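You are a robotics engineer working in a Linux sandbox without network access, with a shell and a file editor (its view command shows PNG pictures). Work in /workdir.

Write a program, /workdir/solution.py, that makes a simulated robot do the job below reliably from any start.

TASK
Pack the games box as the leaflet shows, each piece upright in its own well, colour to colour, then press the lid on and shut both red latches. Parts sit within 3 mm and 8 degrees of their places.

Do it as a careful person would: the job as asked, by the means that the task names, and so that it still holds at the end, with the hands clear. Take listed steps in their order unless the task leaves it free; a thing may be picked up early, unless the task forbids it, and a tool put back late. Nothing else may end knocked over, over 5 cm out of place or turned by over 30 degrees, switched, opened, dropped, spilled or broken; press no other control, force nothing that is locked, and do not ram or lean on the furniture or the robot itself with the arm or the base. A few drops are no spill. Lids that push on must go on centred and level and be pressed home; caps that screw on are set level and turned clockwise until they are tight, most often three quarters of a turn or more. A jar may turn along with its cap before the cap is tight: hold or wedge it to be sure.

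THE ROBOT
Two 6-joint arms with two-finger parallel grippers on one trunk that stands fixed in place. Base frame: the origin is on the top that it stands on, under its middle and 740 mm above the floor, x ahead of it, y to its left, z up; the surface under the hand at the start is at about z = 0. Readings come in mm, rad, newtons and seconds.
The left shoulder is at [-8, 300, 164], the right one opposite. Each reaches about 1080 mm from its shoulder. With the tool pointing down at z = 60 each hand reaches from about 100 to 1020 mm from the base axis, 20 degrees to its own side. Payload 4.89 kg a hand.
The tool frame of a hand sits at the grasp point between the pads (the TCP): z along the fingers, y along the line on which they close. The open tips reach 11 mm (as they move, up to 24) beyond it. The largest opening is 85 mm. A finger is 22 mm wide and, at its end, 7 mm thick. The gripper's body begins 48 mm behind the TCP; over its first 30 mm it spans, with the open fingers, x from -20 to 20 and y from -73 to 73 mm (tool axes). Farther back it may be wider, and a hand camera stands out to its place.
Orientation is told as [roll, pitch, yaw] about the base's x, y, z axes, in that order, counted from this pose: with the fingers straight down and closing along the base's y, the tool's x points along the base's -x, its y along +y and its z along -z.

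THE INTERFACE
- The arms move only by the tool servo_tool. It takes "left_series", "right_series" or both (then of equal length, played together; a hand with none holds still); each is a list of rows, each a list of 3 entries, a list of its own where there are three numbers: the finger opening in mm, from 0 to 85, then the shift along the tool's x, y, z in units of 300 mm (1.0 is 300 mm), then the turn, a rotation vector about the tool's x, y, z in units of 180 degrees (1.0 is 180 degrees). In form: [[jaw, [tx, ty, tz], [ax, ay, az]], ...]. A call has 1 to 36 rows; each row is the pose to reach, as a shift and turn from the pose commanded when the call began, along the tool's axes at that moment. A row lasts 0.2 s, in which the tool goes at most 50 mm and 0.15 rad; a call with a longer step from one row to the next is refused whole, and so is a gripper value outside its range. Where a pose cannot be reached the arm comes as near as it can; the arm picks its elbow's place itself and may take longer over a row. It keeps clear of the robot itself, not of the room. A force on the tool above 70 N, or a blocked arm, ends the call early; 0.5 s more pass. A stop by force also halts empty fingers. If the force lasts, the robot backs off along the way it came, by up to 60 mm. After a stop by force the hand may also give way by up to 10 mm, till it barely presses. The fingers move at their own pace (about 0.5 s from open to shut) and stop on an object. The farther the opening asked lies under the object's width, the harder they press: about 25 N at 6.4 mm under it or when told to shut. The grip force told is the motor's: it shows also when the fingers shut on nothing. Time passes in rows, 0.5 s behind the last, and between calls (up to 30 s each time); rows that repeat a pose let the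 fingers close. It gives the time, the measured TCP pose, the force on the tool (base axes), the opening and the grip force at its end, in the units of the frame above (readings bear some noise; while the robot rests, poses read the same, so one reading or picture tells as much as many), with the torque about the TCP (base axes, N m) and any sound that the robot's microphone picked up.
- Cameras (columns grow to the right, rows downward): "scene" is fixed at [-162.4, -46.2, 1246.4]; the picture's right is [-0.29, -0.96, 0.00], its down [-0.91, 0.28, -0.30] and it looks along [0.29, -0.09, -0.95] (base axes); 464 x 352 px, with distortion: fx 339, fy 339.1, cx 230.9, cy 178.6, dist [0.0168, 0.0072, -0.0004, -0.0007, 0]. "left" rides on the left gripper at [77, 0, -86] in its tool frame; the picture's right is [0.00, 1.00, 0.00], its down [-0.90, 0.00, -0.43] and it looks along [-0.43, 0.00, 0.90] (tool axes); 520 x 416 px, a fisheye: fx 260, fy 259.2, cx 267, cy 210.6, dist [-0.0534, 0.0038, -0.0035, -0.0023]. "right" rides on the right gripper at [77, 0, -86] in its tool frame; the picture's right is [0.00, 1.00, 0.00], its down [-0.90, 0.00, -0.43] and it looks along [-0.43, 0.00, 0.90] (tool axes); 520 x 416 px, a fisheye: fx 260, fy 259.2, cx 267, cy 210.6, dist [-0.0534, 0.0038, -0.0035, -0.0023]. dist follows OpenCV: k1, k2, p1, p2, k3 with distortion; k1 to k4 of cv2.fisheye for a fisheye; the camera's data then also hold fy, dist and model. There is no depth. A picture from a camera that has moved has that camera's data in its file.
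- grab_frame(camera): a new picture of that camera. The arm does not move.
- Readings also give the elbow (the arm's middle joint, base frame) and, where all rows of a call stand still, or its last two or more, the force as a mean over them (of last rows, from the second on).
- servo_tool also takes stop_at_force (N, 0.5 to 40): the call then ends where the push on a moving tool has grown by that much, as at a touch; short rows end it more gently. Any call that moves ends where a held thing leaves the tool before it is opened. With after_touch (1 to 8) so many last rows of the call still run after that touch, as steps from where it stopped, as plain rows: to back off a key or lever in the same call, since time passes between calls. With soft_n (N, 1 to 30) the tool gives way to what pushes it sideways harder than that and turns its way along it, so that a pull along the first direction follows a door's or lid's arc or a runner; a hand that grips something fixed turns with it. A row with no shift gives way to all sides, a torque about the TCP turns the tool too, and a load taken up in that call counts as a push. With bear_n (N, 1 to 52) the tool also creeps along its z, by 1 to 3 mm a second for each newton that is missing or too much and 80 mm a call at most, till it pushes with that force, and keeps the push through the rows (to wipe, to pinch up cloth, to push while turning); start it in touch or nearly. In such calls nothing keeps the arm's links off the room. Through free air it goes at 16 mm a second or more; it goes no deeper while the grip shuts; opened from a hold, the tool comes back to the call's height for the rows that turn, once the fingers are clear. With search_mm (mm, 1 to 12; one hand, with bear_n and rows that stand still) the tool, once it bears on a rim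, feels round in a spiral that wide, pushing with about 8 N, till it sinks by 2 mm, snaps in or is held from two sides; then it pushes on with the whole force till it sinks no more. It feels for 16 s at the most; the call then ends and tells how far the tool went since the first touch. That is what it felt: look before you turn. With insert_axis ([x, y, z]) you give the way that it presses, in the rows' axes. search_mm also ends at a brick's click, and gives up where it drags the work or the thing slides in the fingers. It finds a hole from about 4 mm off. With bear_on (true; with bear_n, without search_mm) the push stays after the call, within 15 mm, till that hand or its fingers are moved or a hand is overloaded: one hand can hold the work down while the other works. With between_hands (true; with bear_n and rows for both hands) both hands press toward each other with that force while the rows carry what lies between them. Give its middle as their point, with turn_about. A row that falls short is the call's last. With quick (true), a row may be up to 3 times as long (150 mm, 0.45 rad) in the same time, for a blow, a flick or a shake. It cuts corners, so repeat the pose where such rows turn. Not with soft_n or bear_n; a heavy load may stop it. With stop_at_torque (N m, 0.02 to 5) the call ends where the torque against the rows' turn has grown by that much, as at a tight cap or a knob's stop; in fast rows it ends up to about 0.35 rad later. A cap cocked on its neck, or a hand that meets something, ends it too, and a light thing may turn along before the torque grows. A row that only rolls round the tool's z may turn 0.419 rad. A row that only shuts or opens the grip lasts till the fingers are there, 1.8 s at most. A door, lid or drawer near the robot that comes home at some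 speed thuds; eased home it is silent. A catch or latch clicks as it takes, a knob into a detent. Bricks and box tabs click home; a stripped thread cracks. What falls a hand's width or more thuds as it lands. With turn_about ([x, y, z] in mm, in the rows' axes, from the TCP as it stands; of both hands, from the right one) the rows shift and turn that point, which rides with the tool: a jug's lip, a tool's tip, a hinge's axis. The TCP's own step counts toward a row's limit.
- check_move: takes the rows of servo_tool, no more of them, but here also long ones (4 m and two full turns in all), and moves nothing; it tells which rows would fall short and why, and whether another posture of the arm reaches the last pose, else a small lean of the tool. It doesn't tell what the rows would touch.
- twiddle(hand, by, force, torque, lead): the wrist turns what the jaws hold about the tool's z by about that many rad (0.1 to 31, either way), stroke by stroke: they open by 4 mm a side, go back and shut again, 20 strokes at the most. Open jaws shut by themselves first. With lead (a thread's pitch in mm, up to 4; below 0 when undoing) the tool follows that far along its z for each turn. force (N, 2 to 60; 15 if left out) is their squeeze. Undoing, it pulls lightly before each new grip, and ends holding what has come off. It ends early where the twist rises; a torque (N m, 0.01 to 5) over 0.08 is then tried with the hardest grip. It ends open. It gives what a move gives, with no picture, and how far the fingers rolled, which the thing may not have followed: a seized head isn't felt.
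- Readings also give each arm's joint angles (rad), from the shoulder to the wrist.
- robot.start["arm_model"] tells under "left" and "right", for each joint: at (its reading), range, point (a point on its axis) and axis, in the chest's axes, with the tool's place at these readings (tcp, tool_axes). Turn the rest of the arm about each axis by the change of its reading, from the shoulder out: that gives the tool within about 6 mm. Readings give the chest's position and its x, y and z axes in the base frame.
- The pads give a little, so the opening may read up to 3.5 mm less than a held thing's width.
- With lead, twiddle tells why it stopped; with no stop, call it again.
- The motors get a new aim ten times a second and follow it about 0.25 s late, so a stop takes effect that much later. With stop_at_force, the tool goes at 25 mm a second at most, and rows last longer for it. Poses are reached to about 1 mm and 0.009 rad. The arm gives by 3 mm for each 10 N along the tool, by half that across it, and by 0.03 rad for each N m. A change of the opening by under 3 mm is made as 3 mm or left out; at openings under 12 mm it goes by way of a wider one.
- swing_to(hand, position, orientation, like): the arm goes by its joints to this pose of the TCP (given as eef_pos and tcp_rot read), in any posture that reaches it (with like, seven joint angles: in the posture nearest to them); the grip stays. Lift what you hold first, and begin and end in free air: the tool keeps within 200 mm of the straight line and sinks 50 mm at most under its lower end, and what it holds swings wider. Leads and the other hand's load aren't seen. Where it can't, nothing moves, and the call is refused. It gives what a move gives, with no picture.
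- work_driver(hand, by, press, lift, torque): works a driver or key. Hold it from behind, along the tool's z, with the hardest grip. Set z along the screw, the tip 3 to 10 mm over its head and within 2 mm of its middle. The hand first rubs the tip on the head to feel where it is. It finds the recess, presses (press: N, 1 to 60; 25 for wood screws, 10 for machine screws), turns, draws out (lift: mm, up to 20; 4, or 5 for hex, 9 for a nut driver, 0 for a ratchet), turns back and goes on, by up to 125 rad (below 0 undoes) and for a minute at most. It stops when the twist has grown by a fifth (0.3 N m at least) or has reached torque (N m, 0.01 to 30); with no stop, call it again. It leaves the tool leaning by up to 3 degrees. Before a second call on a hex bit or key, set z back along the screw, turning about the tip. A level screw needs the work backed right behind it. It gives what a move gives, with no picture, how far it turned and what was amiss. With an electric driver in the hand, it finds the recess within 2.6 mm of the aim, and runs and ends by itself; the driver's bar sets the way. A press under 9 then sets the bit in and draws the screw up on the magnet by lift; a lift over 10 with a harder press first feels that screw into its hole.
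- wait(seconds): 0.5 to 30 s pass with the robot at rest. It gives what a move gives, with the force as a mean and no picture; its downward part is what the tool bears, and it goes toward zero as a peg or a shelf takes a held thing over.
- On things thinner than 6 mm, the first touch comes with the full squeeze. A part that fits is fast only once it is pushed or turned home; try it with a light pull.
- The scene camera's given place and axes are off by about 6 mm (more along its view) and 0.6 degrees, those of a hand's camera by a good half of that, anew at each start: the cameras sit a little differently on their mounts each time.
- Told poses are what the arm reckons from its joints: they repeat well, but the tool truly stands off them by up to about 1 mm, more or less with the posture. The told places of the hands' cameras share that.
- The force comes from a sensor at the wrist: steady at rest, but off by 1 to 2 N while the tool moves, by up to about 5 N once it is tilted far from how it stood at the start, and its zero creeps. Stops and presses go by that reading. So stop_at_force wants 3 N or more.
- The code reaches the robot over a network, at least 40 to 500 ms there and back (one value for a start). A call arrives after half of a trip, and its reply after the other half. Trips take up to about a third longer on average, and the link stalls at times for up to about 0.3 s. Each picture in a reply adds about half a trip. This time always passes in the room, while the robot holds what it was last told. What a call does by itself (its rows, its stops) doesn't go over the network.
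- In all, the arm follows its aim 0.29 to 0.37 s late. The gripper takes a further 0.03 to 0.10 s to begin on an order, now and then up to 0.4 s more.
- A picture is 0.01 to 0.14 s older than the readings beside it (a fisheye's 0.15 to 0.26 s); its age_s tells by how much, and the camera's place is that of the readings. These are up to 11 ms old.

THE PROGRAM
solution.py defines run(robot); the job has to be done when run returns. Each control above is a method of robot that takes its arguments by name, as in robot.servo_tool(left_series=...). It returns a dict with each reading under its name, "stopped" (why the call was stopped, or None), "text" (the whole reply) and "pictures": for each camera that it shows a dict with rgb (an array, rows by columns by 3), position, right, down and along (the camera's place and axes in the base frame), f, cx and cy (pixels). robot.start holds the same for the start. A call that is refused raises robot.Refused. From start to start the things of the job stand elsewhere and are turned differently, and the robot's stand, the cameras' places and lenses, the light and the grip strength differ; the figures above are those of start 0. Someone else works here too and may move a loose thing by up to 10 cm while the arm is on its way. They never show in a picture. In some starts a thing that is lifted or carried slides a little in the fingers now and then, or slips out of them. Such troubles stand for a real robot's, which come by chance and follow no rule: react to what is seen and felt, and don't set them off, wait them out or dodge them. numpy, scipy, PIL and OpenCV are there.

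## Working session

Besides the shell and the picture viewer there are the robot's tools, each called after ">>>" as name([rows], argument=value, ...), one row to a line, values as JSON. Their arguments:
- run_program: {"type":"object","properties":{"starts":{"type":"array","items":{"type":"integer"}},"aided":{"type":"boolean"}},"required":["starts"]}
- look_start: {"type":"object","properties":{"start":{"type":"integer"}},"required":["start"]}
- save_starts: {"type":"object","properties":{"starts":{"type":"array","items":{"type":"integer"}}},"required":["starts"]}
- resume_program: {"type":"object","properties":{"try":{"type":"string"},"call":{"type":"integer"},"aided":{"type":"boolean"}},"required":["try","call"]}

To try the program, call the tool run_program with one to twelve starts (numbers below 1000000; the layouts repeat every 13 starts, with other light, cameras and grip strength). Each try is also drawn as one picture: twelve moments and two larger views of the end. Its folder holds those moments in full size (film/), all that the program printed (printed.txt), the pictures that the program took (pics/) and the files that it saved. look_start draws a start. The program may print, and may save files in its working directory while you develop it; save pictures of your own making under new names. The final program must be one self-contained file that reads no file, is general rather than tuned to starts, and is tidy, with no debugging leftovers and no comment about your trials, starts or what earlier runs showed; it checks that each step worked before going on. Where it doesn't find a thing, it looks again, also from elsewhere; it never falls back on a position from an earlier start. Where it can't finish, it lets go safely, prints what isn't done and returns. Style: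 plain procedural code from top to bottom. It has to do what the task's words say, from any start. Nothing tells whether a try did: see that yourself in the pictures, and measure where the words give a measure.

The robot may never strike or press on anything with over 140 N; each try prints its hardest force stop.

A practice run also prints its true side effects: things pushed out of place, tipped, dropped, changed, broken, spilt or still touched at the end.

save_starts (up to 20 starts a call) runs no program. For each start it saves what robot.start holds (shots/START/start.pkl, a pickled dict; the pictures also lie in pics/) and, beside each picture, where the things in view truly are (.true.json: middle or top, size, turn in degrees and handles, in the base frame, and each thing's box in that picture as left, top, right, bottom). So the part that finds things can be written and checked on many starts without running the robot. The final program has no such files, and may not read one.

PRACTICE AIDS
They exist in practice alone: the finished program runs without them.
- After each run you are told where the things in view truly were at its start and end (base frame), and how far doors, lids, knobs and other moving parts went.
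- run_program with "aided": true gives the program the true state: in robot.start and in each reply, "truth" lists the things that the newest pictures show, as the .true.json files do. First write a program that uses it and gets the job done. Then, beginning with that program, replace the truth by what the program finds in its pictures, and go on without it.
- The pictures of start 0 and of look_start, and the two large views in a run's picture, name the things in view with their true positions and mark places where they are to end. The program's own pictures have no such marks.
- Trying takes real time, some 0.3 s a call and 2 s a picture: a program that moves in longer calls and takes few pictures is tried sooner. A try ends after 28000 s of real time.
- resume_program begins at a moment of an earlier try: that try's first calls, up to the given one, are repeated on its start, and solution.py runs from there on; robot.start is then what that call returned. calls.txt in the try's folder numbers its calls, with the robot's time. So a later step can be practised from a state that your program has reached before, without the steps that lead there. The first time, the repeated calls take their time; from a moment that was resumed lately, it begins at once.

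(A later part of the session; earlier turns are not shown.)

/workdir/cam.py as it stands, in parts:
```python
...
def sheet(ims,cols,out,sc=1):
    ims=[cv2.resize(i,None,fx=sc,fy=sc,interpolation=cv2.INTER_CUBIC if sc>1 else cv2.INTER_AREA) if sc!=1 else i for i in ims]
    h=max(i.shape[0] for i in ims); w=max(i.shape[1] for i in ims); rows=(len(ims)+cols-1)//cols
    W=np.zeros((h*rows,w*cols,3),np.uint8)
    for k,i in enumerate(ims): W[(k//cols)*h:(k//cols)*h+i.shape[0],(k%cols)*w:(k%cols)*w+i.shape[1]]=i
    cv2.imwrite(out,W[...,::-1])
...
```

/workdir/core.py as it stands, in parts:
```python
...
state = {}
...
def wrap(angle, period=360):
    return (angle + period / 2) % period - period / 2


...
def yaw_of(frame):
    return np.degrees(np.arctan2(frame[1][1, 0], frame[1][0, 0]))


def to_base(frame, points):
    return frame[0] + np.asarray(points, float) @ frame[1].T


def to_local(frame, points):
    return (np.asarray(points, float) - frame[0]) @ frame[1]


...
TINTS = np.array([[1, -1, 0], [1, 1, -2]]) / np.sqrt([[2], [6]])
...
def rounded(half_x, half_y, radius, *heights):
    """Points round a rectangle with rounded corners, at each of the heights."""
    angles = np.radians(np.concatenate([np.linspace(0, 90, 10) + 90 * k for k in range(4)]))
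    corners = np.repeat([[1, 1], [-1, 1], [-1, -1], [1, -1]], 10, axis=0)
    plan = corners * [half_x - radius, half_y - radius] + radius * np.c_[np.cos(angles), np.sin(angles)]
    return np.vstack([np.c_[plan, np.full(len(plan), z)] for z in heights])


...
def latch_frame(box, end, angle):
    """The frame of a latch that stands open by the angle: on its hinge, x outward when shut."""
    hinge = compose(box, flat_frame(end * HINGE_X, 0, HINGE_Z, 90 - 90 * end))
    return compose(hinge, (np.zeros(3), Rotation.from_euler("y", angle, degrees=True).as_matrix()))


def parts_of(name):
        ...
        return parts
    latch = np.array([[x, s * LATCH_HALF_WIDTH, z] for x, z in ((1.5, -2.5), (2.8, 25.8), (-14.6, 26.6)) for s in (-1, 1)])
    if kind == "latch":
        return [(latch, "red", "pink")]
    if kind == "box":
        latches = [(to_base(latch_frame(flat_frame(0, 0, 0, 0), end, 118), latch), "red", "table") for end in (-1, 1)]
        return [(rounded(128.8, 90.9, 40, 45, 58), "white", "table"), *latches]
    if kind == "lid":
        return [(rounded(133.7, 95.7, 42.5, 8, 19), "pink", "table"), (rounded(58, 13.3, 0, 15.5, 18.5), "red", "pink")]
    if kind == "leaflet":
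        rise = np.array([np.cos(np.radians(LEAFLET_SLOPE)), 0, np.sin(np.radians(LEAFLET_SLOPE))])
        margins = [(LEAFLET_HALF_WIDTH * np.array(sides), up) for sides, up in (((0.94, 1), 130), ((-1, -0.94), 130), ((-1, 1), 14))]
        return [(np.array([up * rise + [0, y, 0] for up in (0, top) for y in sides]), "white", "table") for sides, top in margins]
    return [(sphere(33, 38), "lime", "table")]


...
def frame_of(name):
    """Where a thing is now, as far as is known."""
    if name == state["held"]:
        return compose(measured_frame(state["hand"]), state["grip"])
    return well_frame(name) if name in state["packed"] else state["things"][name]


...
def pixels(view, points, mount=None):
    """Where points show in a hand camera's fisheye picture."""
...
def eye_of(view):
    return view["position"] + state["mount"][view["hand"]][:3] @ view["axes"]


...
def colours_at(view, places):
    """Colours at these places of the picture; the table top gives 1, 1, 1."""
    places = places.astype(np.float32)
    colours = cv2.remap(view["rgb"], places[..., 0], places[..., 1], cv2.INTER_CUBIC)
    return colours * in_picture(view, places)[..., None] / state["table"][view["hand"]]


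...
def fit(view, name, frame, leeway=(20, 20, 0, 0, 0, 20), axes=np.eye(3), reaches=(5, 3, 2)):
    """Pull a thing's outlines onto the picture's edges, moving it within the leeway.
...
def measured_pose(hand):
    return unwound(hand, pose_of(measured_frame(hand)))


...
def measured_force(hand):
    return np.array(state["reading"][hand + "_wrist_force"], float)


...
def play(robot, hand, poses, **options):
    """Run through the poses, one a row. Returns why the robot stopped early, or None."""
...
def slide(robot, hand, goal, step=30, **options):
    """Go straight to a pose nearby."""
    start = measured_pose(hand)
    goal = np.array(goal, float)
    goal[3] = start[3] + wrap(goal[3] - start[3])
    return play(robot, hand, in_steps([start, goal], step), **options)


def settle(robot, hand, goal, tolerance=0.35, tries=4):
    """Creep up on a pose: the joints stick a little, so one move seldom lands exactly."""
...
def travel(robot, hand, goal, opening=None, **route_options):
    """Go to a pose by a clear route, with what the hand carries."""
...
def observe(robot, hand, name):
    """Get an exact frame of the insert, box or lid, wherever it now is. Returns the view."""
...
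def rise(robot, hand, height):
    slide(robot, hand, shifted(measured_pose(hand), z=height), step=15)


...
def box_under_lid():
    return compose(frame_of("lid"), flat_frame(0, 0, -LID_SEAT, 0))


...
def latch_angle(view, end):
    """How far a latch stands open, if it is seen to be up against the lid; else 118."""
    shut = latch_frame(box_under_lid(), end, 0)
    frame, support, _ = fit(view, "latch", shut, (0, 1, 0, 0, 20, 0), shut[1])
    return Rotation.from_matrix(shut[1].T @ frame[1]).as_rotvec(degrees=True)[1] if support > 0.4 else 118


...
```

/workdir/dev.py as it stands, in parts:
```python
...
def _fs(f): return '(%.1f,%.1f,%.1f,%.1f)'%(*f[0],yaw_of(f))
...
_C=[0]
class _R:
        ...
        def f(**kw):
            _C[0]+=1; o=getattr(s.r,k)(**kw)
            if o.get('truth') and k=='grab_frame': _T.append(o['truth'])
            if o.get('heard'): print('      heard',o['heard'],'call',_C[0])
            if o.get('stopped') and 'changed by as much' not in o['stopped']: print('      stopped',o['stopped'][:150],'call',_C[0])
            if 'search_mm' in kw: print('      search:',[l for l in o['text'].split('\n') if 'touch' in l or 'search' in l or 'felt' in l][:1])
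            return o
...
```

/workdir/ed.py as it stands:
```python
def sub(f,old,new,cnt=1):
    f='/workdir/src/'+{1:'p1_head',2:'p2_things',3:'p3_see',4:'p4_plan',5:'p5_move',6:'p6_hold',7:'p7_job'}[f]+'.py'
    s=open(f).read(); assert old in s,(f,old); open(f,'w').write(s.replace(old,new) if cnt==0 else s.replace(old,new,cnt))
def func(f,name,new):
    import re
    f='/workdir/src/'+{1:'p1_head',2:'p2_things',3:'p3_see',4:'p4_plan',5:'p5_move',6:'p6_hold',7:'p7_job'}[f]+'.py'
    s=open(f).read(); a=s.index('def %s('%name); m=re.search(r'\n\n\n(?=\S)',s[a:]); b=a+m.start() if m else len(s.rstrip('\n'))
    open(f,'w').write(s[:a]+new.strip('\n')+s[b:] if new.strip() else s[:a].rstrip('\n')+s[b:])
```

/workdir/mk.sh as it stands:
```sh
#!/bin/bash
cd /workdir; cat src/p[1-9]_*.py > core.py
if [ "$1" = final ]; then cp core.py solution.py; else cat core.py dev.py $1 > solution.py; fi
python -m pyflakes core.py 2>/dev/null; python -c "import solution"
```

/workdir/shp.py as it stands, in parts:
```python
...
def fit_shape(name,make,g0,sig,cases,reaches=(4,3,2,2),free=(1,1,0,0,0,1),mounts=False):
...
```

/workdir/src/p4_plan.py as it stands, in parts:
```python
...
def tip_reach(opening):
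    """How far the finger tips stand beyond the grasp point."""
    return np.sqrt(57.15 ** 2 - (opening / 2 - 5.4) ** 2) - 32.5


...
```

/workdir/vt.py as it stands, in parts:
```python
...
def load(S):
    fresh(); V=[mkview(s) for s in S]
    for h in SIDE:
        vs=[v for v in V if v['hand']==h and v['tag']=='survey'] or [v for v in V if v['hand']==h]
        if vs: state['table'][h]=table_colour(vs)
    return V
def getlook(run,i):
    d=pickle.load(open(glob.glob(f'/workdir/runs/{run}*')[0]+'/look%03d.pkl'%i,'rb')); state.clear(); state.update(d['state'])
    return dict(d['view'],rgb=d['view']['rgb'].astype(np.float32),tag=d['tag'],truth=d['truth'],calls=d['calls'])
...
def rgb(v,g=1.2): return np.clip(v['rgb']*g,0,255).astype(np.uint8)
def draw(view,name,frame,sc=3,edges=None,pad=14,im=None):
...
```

>>> run_program(starts=[17], aided=true)

```text
start 17: the program ran to its end; ended at 810 s after 441 calls; force stops 0; side effects: none; picture: runs/023_start17/film.png
truly, at the start (base frame, mm): games box middle [276.0, 120.0, 29.0], turned -90.0 degrees; wooden insert middle [530.0, -213.0, 19.0], turned -55.0 degrees; pawn middle [231.0, -183.0, 20.0], turned 109.0 degrees; pawn middle [200.0, -73.0, 20.0], turned -31.0 degrees; pawn middle [66.0, -42.0, 20.0], turned 0.0 degrees; pawn middle [144.0, -49.0, 20.0], turned 98.0 degrees; die middle [96.0, 138.0, 11.0], turned -3.0 degrees; counter tub middle [273.0, -268.0, 17.0], turned -15.0 degrees; die middle [29.0, -132.0, 11.0], turned -55.0 degrees; counter tub middle [94.0, 87.0, 17.0], turned -65.0 degrees; sand timer middle [404.0, 145.0, 21.0], turned 77.0 degrees; card pack middle [43.0, -230.0, 21.0], turned -86.0 degrees; dice shaker middle [342.0, -121.0, 20.0], turned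 -142.0 degrees; games box lid middle [310.0, 425.0, 10.0], turned -178.0 degrees; games box leaflet middle [564.0, 172.0, 133.0], turned -90.0 degrees; games box right latch middle [276.0, -33.0, 32.0], turned to 118.0 degrees (shut 0.0, open 120.0)
truly, at the end (base frame, mm): games box lid middle [275.0, 126.0, 55.0], turned 89.0 degrees; games box right latch middle [273.0, -11.0, 55.0], turned to 7.8 degrees (shut 0.0, open 120.0); games box left latch middle [277.0, 262.0, 55.0], turned to 8.1 degrees (shut 0.0, open 120.0); games box leaflet middle [564.0, 172.0, 133.0], turned -90.0 degrees
truly, parts that move: games box right latch turns from 0 (shut) to 120 (open) degrees: 118 at the start, 7.8 to 119.1 on the way, 7.8 at the end; games box left latch turns from 0 (shut) to 120 (open) degrees: 118 at the start, 7.4 to 118.9 on the way, 8.1 at the end
rple tub right [ 94.3  87.2  41.7 -74.9  11.8] w26.9 dx-8.3 L20 C115
  275 lower -0.5 at [276.5  74.5  49.7 -90.2  12. ] miss [-0.3 -0. ] L21
  293 take orange tub right [ 273.9 -268.1   40.1  -90.4    0.2] w26.9 dx-0.3 L23 C132
  315 lower -0.4 at [276.7 164.3  48.1  89.9   0. ] miss [ 0.4 -0.2] L24
  336 take blue pawn right [144.4 -50.2  39.6  89.7  -0. ] w14.0 dx-0.6 L26 C158
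  352 lower -0.3 at [ 230.    54.4   47.6 -135.1    0. ] miss [-0.3  0.5] L27
  372 take green pawn right [ 65.9 -42.   40.8 135.  -11.9] w14.0 dx8.6 L29 C177
  390 lower -0.3 at [ 229.2   97.8   48.8 -150.1  -12. ] miss [-0.2 -0.1] L30
  411 take yellow pawn right [199.9 -73.7  39.7 209.8   0.1] w14.0 dx0.4 L32 C202
  425 lower -0.7 at [229.2 142.2  47.7 149.8   0. ] miss [-0.3 -0.3] L33
  446 take red pawn right [ 232.2 -184.1   40.3  149.8   -0. ] w14.0 dx-0.6 L35 C223
  461 lower -0.4 at [229.9 185.5  48.3 134.8   0. ] miss [0.  0.5] L36
  482 take shaker right [ 342.3 -120.8   41.9  135.1    0.4] w33.6 dx-0.2 L38 C243
  504 lower -0.4 at [319.9  54.   49.9 -30.1  -0. ] miss [-0.1  0.3] L39
  522 take timer right [404.  144.8  42.3  -0.3  -0.1] w23.4 dx0.3 L41 C268
  536 lower -0.7 at [321.7 190.2  50.3  44.8   0. ] miss [0.3 0. ] L42
  558 take cards right [  44.2 -229.7   44.3   92.9   12.1] w16.1 dx-8.5 L44 C289
  574 lower -0.1 at [321.9 124.3  52.3  89.9  12. ] miss [-0.3 -0.2] L45
  615 mount_from [ 0.3 -0.4 -2. ] [0.12, 0.03, 0.39] q0.87
  632 search lid (309.2,423.6,0.0,1.9) L53
  646 take lid left [326.1 424.2  34.3   1.8  -0.1] w26.9 dx14.8 L54 C332
      heard snap call 342
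  664 lower -1.3 at [275.8 104.2  81.  -90.5  -0.2] miss [ 0.6 -0.3] L55
  674 press_lid C347
  680 latch_angle -1 118.0 L56 C350
  680 latch_angle 1 118.0 L56 C350
  722 search lid (275.6,124.1,45.5,89.4) L58
  729 search lid (275.8,124.1,45.5,89.5) L60
  736 search lid (275.7,124.1,45.5,89.3) L62
Setback: the lid could not be measured
  746 search lid (275.7,123.8,45.5,89.4) L64
  752 search lid (275.7,123.9,45.5,89.3) L66
  759 search lid (275.7,123.8,45.5,89.6) L68
Setback: the lid could not be measured
  769 search lid (275.8,124.1,45.5,89.5) L70
  776 search lid (275.7,123.9,45.5,89.7) L72
  783 search lid (275.6,124.0,45.5,89.8) L74
Setback: the lid could not be measured
  793 search lid (275.5,123.8,45.5,89.5) L76
  800 search lid (275.4,124.3,45.5,89.7) L78
  807 search lid (275.5,124.0,45.5,89.2) L80
Setback: the lid could not be measured
Not done: the latches
cpu 61 looks 81 calls 441
```

View /workdir/runs/023_start17/film.png

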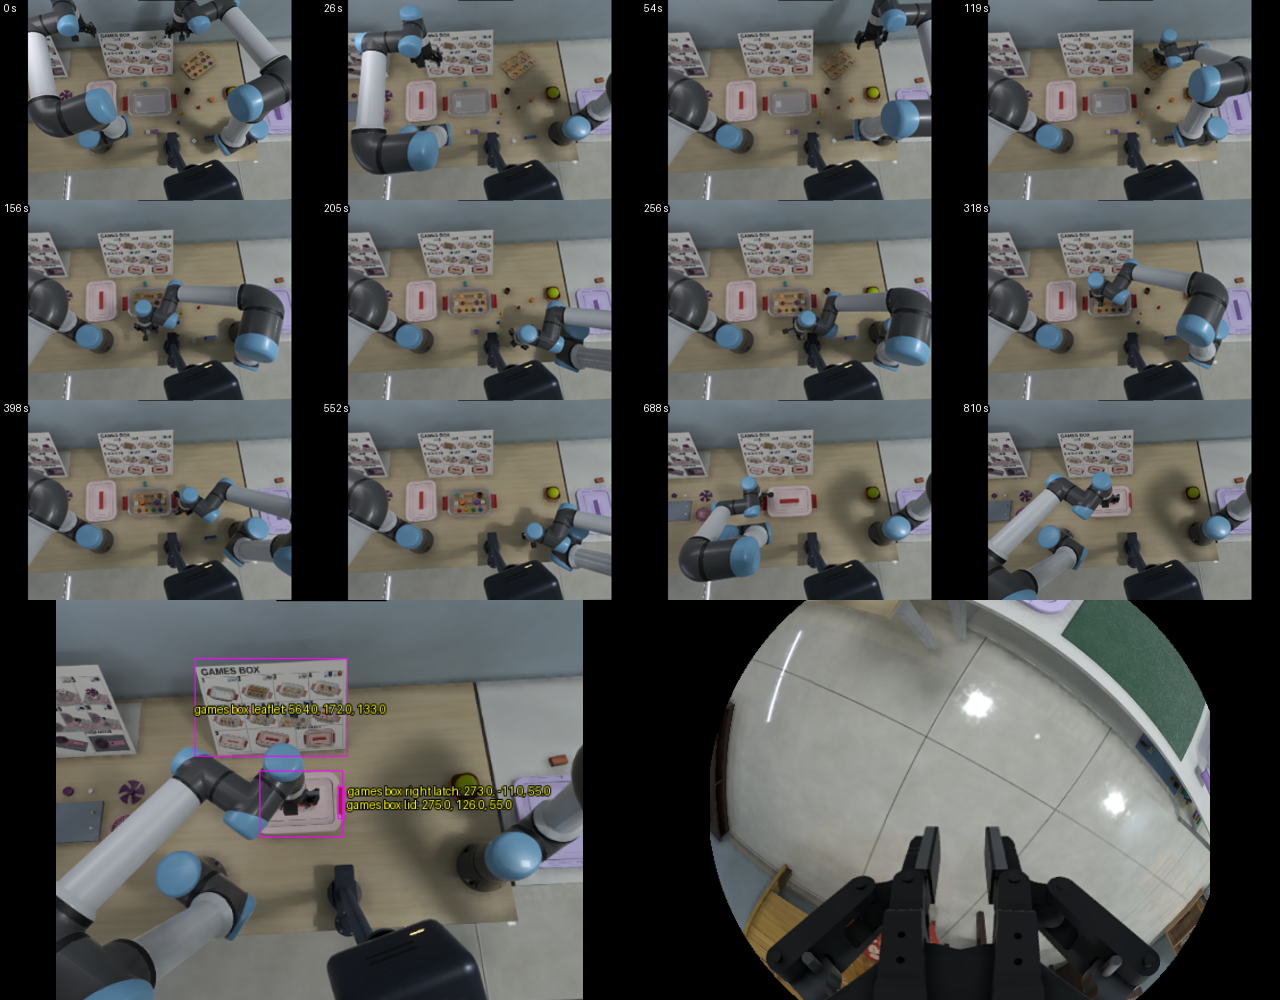

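```bash
cd /workdir && head -14 runs/023_start17/printed.txt | cut -c1-250; sed -n 345,378p runs/023_start17/calls.txt | cut -c1-200
```

```text
   54 find_everything leaflet(467,167) ball(307,-406) lid(310,421) box(279,118) insert(531,-214) cards(44,-234) first die(92,136) second die(26,-134) purpleT(96,82) orangeT(273,-271) blueP(141,-51) greenP(63,-48) yellowP(198,-74) redP(231,-188) shake
   99 mount_from [ 2.1  0.4 -3. ] [-0.25, 0.24, 0.08] q0.97
  124 take insert right [ 530.4 -212.8   42.3  124.7    0.5] w11.9 dx0.0 L11 C47
  140 lower -0.2 at [276.4 119.9  46.2  90.    0.5] miss [-0.  -0.2] L12
  160 take first die right [ 96.  137.4  39.6  -2.4  11.9] w22.0 dx-8.0 L14 C65
  176 lower 8.4 at [276.7 201.7  47.6  89.8  12. ] miss [-0.2 -0.1] L15
      search: ['the right tool went since the first touch: [-0.4, 1.0, 0.0]']
  217 take second die right [  30.  -133.2   37.3  124.9    0.1] w22.0 dx-0.7 L17 C89
  240 lower -0.5 at [276.3  38.5  45.3 -90.2   0. ] miss [0.1 0.2] L18
  262 take purple tub right [ 94.3  87.2  41.7 -74.9  11.8] w26.9 dx-8.3 L20 C115
  275 lower -0.5 at [276.5  74.5  49.7 -90.2  12. ] miss [-0.3 -0. ] L21
  293 take orange tub right [ 273.9 -268.1   40.1  -90.4    0.2] w26.9 dx-0.3 L23 C132
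  315 lower -0.4 at [276.7 164.3  48.1  89.9   0. ] miss [ 0.4 -0.2] L24
  336 take blue pawn right [144.4 -50.2  39.6  89.7  -0. ] w14.0 dx-0.6 L26 C158
345 667.7 s servo_tool
346 673.0 s servo_tool
347 674.5 s servo_tool
348 678.6 s servo_tool
349 679.9 s wait
350 680.2 s grab_frame
351 684.5 s servo_tool
352 688.4 s servo_tool
353 692.5 s servo_tool
354 693.6 s servo_tool
355 695.2 s servo_tool
356 700.8 s servo_tool
357 702.4 s servo_tool
358 706.1 s servo_tool
359 710.3 s servo_tool
360 711.3 s servo_tool
361 713.0 s servo_tool
362 717.1 s servo_tool
363 718.3 s wait
364 718.6 s grab_frame
365 720.8 s servo_tool
366 722.1 s wait
367 722.3 s grab_frame
368 724.1 s servo_tool
369 725.4 s wait
370 725.7 s grab_frame
371 727.7 s servo_tool
372 729.0 s wait
373 729.2 s grab_frame
374 731.1 s servo_tool
375 732.3 s wait
376 732.6 s grab_frame
377 734.6 s servo_tool
378 735.8 s wait
```

```bash
cd /workdir && cat > t13.py <<'E'
from vt import *
ims=[]
for i in (52,56,57):
    v=getlook('023',i); f,s,e=fit(v,'lid',frame_of('lid')); print(i,v['tag'],v['calls'],f[0],yaw_of(f),s,len(e[0]))
    ims.append(draw(v,'lid',f,sc=2,edges=e,pad=30))
v=getlook('023',46); ims.append(cv2.resize(rgb(v),None,fx=1.3,fy=1.3))
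sheet(ims,2,'v/a.png')
E
python t13.py
```

```text
52 take<g 321 [311.2  424.26   0.  ] 1.9996209058974552 0.5875706214689266 531
56 look_over<observe 350 [275.63 118.41  45.5 ] -90.66900535778412 0.6079447322970639 579
57 look_over<observe 364 [275.76 123.22  45.5 ] -90.18125787103214 0.41403508771929826 570
```

View /workdir/v/a.png

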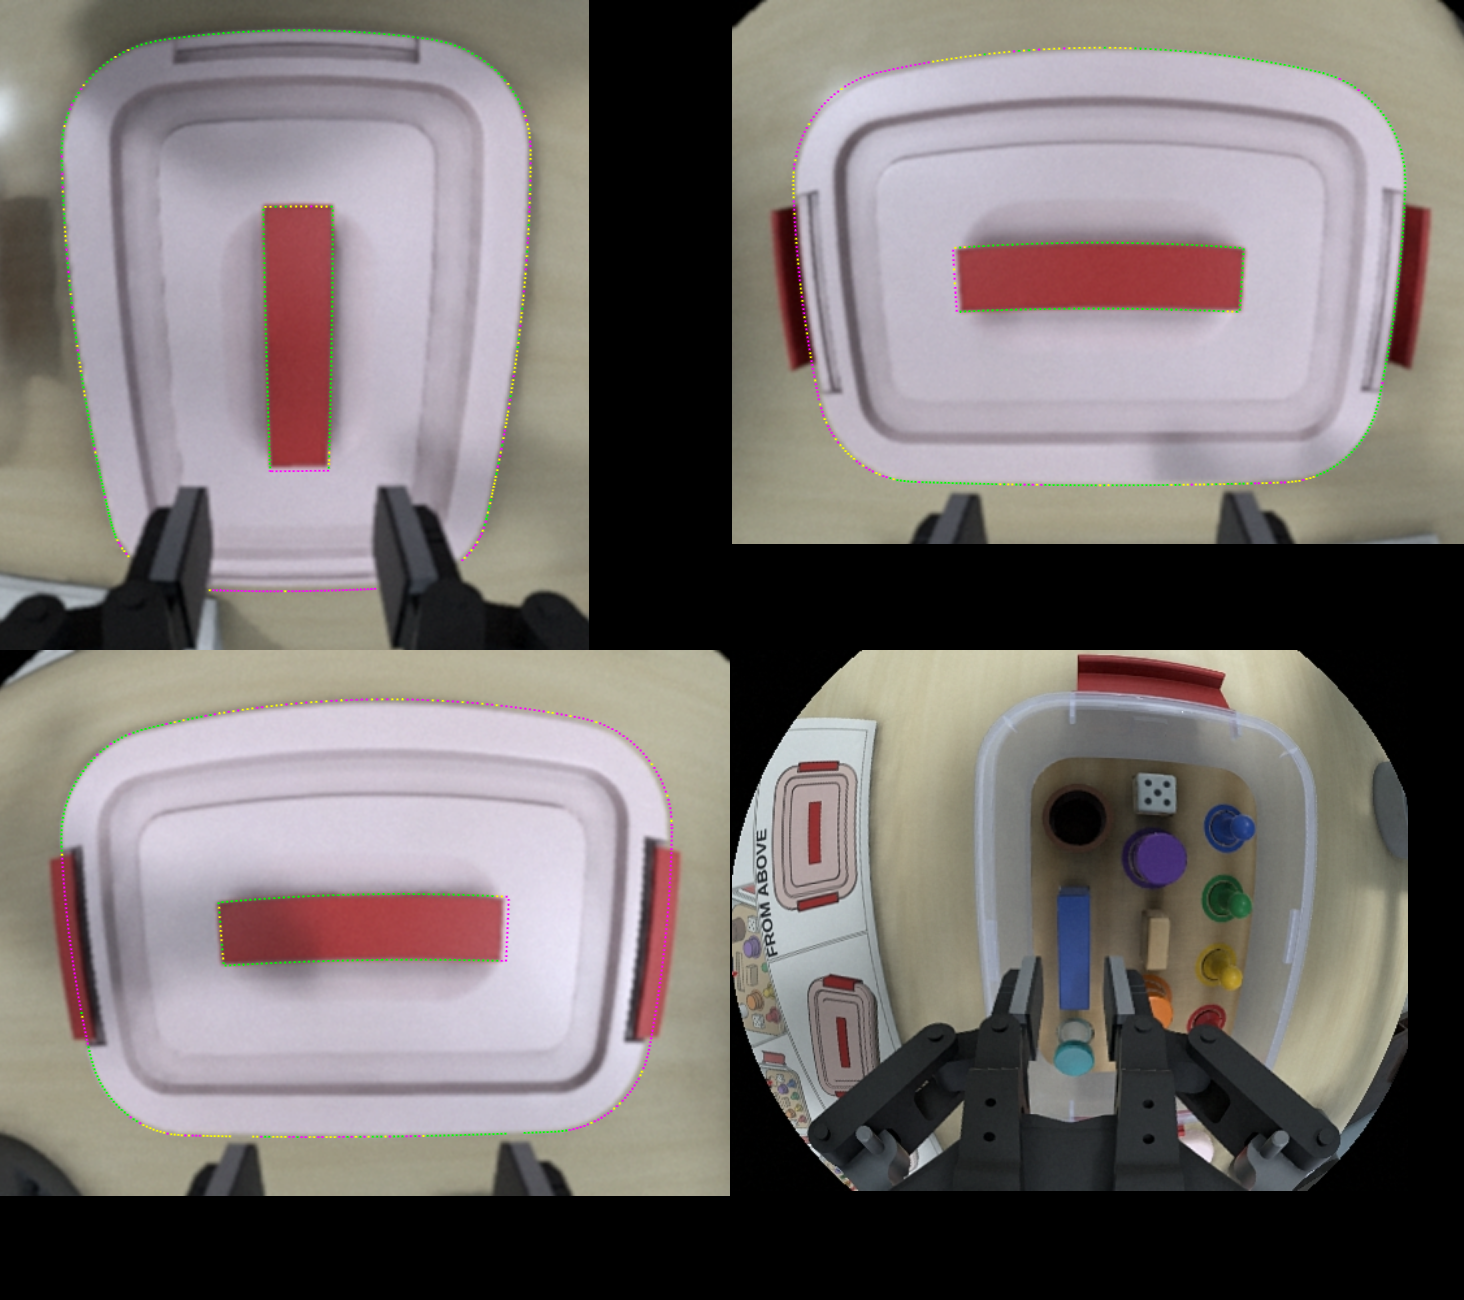

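```bash
cd /workdir && cat shp.py | head -50; cat > t13.py <<'E'
from vt import *
ims=[]
for i in (52,56,57):
    v=getlook('023',i); f,s,e=fit(v,'lid',frame_of('lid'))
    print([ (t['name'],t['centre'],t['yaw']) for t in v['truth'] if 'lid' in t['name']])
    for z in (19,):
      xs=np.arange(-150,150,.5); ys=np.arange(-105,105,.5)
      g=np.stack(np.broadcast_arrays(xs,ys[:,None],z),-1)
      c=colours_at(v,pixels(v,to_base(f,g)))
      t=c@TINTS.T/(c.mean(2,keepdims=True)+.08)
      ims.append(np.clip(c*150,0,255).astype(np.uint8))
      ims.append(np.dstack([np.clip(128-t[...,1]*600,0,255).astype(np.uint8)]*3))
sheet(ims,2,'v/a.png')
E
python t13.py
```

```text
import vt
from vt import *
def poly_res(view,frame,parts,data,mount=None):
    # data: list per part of (places, weights)
    out=[]
    for (pts,_,_),(pl,w) in zip(parts,data):
        if not len(pl): continue
        W=to_base(frame,pts); fl=flattened(view,W,0); o=cv2.convexHull(fl.astype(np.float32),returnPoints=False)[:,0]
        C=W[o]; Nn=np.roll(C,-1,0); L=np.linalg.norm(Nn-C,axis=1)
        Q=np.vstack([c+(n-c)*np.linspace(0,1,int(l/6)+1,endpoint=False)[:,None] for c,n,l in zip(C,Nn,L)])
        a=pixels(view,Q,mount); b=np.roll(a,-1,0); d=b-a; l2=(d*d).sum(1)+1e-12
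        r=pl[:,None]-a; t=np.clip((r*d).sum(2)/l2,0,1); e=r-t[...,None]*d; dist=np.linalg.norm(e,axis=2); k=dist.argmin(1); i=np.arange(len(pl))
        sg=np.sign(d[k,0]*r[i,k,1]-d[k,1]*r[i,k,0]); out.append(w*sg*dist[i,k])
    return np.concatenate(out) if out else np.zeros(0)
def measure(view,name,frame,parts,reach):
    data=[]
    vt.parts_of=lambda n:parts
    P,N,pl,w=find_edges(view,name,frame,reach)
    # assign to nearest part by distance of local point to part's polygon in picture
    u=pixels(view,to_base(frame,P)); R=np.array([np.abs(poly_res(view,frame,[p],[(u,np.ones(len(u)))])) for p in parts]); k=R.argmin(0)
    return [(pl[(k==j)&(w>.2)],w[(k==j)&(w>.2)]) for j in range(len(parts))]
def fit_shape(name,make,g0,sig,cases,reaches=(4,3,2,2),free=(1,1,0,0,0,1),mounts=False):
    # cases: list of dict(views,frame,table,mount)
    g=np.array(g0,float); sig=np.array(sig,float); free=np.array(free,float)
    def use(c): state['table']=c['table']; state['mount']=c['mount']
    for reach in reaches:
        for c in cases:
            use(c); c['data']=[measure(v,name,c['frame'],make(g),reach) for v in c['views']]
        def res(c,g,x):
            use(c); f=nudged(c['frame'],x[:6]*free); h=c['views'][0]['hand']; m=c['mount'][h]+(x[6:]*[1,1,1,.002,.002,.002] if mounts else 0)
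            return np.concatenate([poly_res(v,f,make(g),d,m) for v,d in zip(c['views'],c['data'])]+[x[:6]*.01,(m/[4,4,4,.006,.006,.006] if mounts else x[6:])])
        for it in range(3):
            H=np.diag(1/sig**2); b=(g0-g)/sig**2; keep=[]; allr=[]
            for c in cases:
                x=np.zeros(12); r=res(c,g,x); w=1/(1+(r/(reach/5))**2); w[-12:]=1; allr.append(r[:-12])
                A=np.array([(res(c,g+.05*e,x)-r)/.05 for e in np.eye(len(g))]).T; B=np.array([(res(c,g,x+.05*e)-r)/.05 if (k<6 and free[k]) or (k>=6 and mounts) else 0*r for k,e in enumerate(np.eye(12))]).T
                BB=np.linalg.inv(B.T@(w[:,None]*B)+1e-6*np.eye(12)); AB=A.T@(w[:,None]*B)
                H+=A.T@(w[:,None]*A)-AB@BB@AB.T; b+=-(A.T@(w*r))+AB@BB@(B.T@(w*r)); keep.append((BB,B.T@(w*r),AB))
            dg=np.linalg.solve(H,b); g=g+dg
            for c,(BB,br,AB) in zip(cases,keep):
                x=-BB@(br+AB.T@dg); c['frame']=nudged(c['frame'],x[:6]*free)
                if mounts: h=c['views'][0]['hand']; c['mount'][h]=c['mount'][h]+x[6:]*[1,1,1,.002,.002,.002]
        allr=np.concatenate(allr); print(name,reach,g,'med %.2f good %.2f n %d'%(np.median(abs(allr)),np.mean(abs(allr)<.8),len(allr)),flush=True)
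    return g
[('games box lid', [310.0, 425.0, 10.0], -178.0)]
[('games box lid', [276.0, 120.0, 55.0], 90.0)]
[('games box lid', [275.0, 126.0, 55.0], 89.0)]
```

View /workdir/v/a.png

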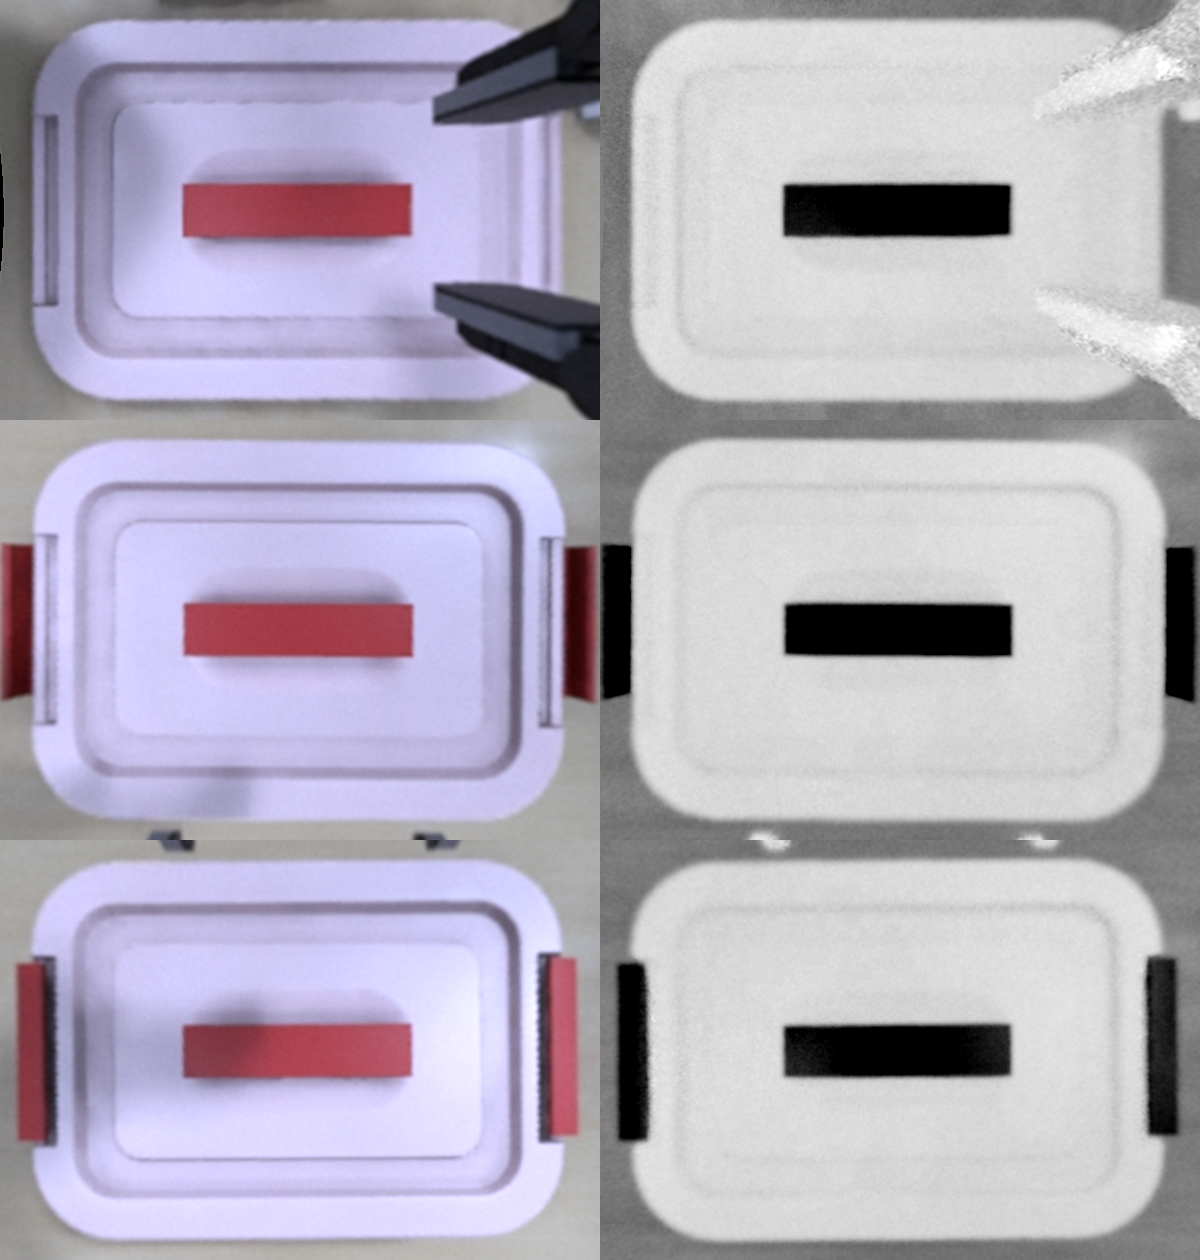

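```bash
cd /workdir && cat > t14.py <<'E'
from shp import *
def make(g): return [(rounded(g[0],g[1],g[2],g[3],g[4]),"pink","table"),(rounded(g[5],g[6],0,g[7],g[8]),"red","pink")]
cases=[]
for ii in ((52,53,54),(56,),(57,58,59,60)):
    vs=[getlook('023',i) for i in ii]; st=dict(state)
    f=fit(vs[-1],'lid',frame_of('lid'))[0]
    cases.append(dict(views=vs,frame=f,table=state['table'],mount=state['mount']))
g=fit_shape('lid',make,[133.7,95.7,42.5,8,19,58,13.3,15.5,18.5],[2,2,3,3,1,2,1,1,1],cases)
print([(c['frame'][0],yaw_of(c['frame'])) for c in cases])
E
python t14.py
```

```text
lid 4 [132.69  94.98  42.45   8.    18.5   57.61  13.23  14.97  17.08] med 0.19 good 0.98 n 3895
lid 3 [132.69  94.96  42.47   8.    18.54  57.6   13.23  14.98  17.07] med 0.18 good 0.99 n 3841
lid 2 [132.66  94.91  42.49   8.    18.63  57.58  13.22  15.06  17.16] med 0.18 good 1.00 n 3790
lid 2 [132.67  94.92  42.5    8.    18.63  57.59  13.22  15.07  17.15] med 0.18 good 1.00 n 3794
[(array([310.01, 423.81,   0.  ]), np.float64(1.93066159153906)), (array([275.78, 119.48,  45.5 ]), np.float64(-90.31274007255712)), (array([275.47, 124.97,  45.5 ]), np.float64(89.37265172595903))]
```

```bash
cd /workdir && python - <<'E'
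from ed import *
sub(2,'''(rounded(133.7, 95.7, 42.5, 8, 19), "pink", "table"), (rounded(58, 13.3, 0, 15.5, 18.5), "red", "pink")''','''(rounded(132.7, 94.9, 42.5, 8, 18.6), "pink", "table"), (rounded(57.6, 13.2, 0, 15, 17.1), "red", "pink")''')
E
cat > res.sh <<'E'
#!/bin/bash
# res.sh RUN LOOK experiment.py : experiment defines go(robot)
cd /workdir; python - "$@" <<'P'
import sys,pickle,glob,base64,zlib
d=pickle.load(open(glob.glob(f'runs/{sys.argv[1]}*')[0]+'/look%03d.pkl'%int(sys.argv[2]),'rb'))
print('call',d['calls'],d['tag'])
open('/tmp/res.py','w').write(open(sys.argv[3]).read()+'''
def _run(robot):
    import base64,zlib
    state.update(_pk.loads(zlib.decompress(base64.b64decode(%r)))); state['reading']=robot.start; _C[0]=%d
    go(robot)
'''%(base64.b64encode(zlib.compress(pickle.dumps(d['state']))),d['calls']))
P
./mk.sh /tmp/res.py
E
chmod +x res.sh
cat > e18.py <<'E'
def go(robot):
    hand='left'
    view=observe(robot,hand,'lid'); state['things']['box']=box_under_lid()
    for end in (-1,1):
        hinge=latch_frame(frame_of('box'),end,0)
        P=lambda out,up: np.array([*to_base(hinge,[out,0,up+tip_reach(0)]),yaw_of(hinge),0])
        travel(robot,hand,P(-0.5,50),opening=0,heights=[0])
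        slide(robot,hand,P(-0.5,31),step=5); settle(robot,hand,P(-0.5,31))
        poses=np.array([P(o,31) for o in [-.5]*6+[-1.5,-2.5,-3.5,-4.5,-5.5,-5.5,-5.5]]); poses[:,3]=measured_pose(hand)[3]+wrap(poses[:,3]-measured_pose(hand)[3])
        print(play(robot,hand,poses,bear_n=8),to_local(hinge,measured_pose(hand)[:3])-[0,0,tip_reach(0)],measured_force(hand))
        rise(robot,hand,30)
    view=observe(robot,hand,'lid'); print(_fs(frame_of('lid')))
E
./res.sh 023 57 e18.py
```

```text
call 364 look_over<observe
```

>>> resume_program(try="023_start17", call=364, aided=true)

```text
start 17: the program ran to its end; ended at 765 s after 23 calls; force stops 0; side effects: none; picture: runs/024_start17/film.png
truly, at the start (base frame, mm): games box middle [276.0, 120.0, 29.0], turned -90.0 degrees; wooden insert middle [530.0, -213.0, 19.0], turned -55.0 degrees; pawn middle [231.0, -183.0, 20.0], turned 109.0 degrees; pawn middle [200.0, -73.0, 20.0], turned -31.0 degrees; pawn middle [66.0, -42.0, 20.0], turned 0.0 degrees; pawn middle [144.0, -49.0, 20.0], turned 98.0 degrees; die middle [96.0, 138.0, 11.0], turned -3.0 degrees; counter tub middle [273.0, -268.0, 17.0], turned -15.0 degrees; die middle [29.0, -132.0, 11.0], turned -55.0 degrees; counter tub middle [94.0, 87.0, 17.0], turned -65.0 degrees; sand timer middle [404.0, 145.0, 21.0], turned 77.0 degrees; card pack middle [43.0, -230.0, 21.0], turned -86.0 degrees; dice shaker middle [342.0, -121.0, 20.0], turned -142.0 degrees; games box lid middle [310.0, 425.0, 10.0], turned -178.0 degrees; games box leaflet middle [564.0, 172.0, 133.0], turned -90.0 degrees; games box right latch middle [276.0, -33.0, 32.0], turned to 118.0 degrees (shut 0.0, open 120.0)
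truly, at the end (base frame, mm): games box lid middle [275.0, 125.0, 55.0], turned 89.0 degrees; games box left latch middle [277.0, 259.0, 54.0], turned to -0.0 degrees (shut 0.0, open 120.0); games box right latch middle [273.0, -9.0, 54.0], turned to -0.0 degrees (shut 0.0, open 120.0); games box leaflet middle [564.0, 172.0, 133.0], turned -90.0 degrees
truly, parts that move: games box right latch turns from 0 (shut) to 120 (open) degrees: 118 at the start, -0 to 119.1 on the way, -0 at the end; games box left latch turns from 0 (shut) to 120 (open) degrees: 118 at the start, -0 to 118.9 on the way, -0 at the end
None [-4.9 -0.8 26.1] [0.5 3.7 8.9]
None [-4.4  0.3 26. ] [-1.7 -1.4  8.2]
(274.9,124.3,45.5,-90.8)
cpu 0 looks 2 calls 387
```

```bash
cd /workdir && cat > t13.py <<'E'
from vt import *
ims=[]
for r,i in (('024',0),('024',1)):
    v=getlook(r,i); f,s,e=fit(v,'lid',frame_of('lid')); state['things']['lid']=f; print(s,[latch_angle(v,e) for e in (-1,1)],eye_of(v)-f[0])
    for end in (-1,1):
      h=latch_frame(box_under_lid(),end,0)
      xs=np.arange(-25,15,.1); ys=np.arange(-55,55,.25)
      g=np.stack(np.broadcast_arrays(xs,ys[:,None],26.3),-1)
      c=np.clip(colours_at(v,pixels(v,to_base(h,g)))*170,0,255).astype(np.uint8)
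      for x in range(-20,15,5): c[215:225 if x else 240,(x+25)*10]=(0,255,0)
      ims.append(c)
sheet(ims,4,'v/a.png')
E
python t13.py
```

```text
0.8347978910369068 [np.float64(1.6979883346238893), np.float64(1.7990926468994637)] [ 32.47  -7.64 223.1 ]
0.8421052631578947 [np.float64(-5.585083211370036), np.float64(-5.517627359424788)] [-32.64   1.5  222.6 ]
```

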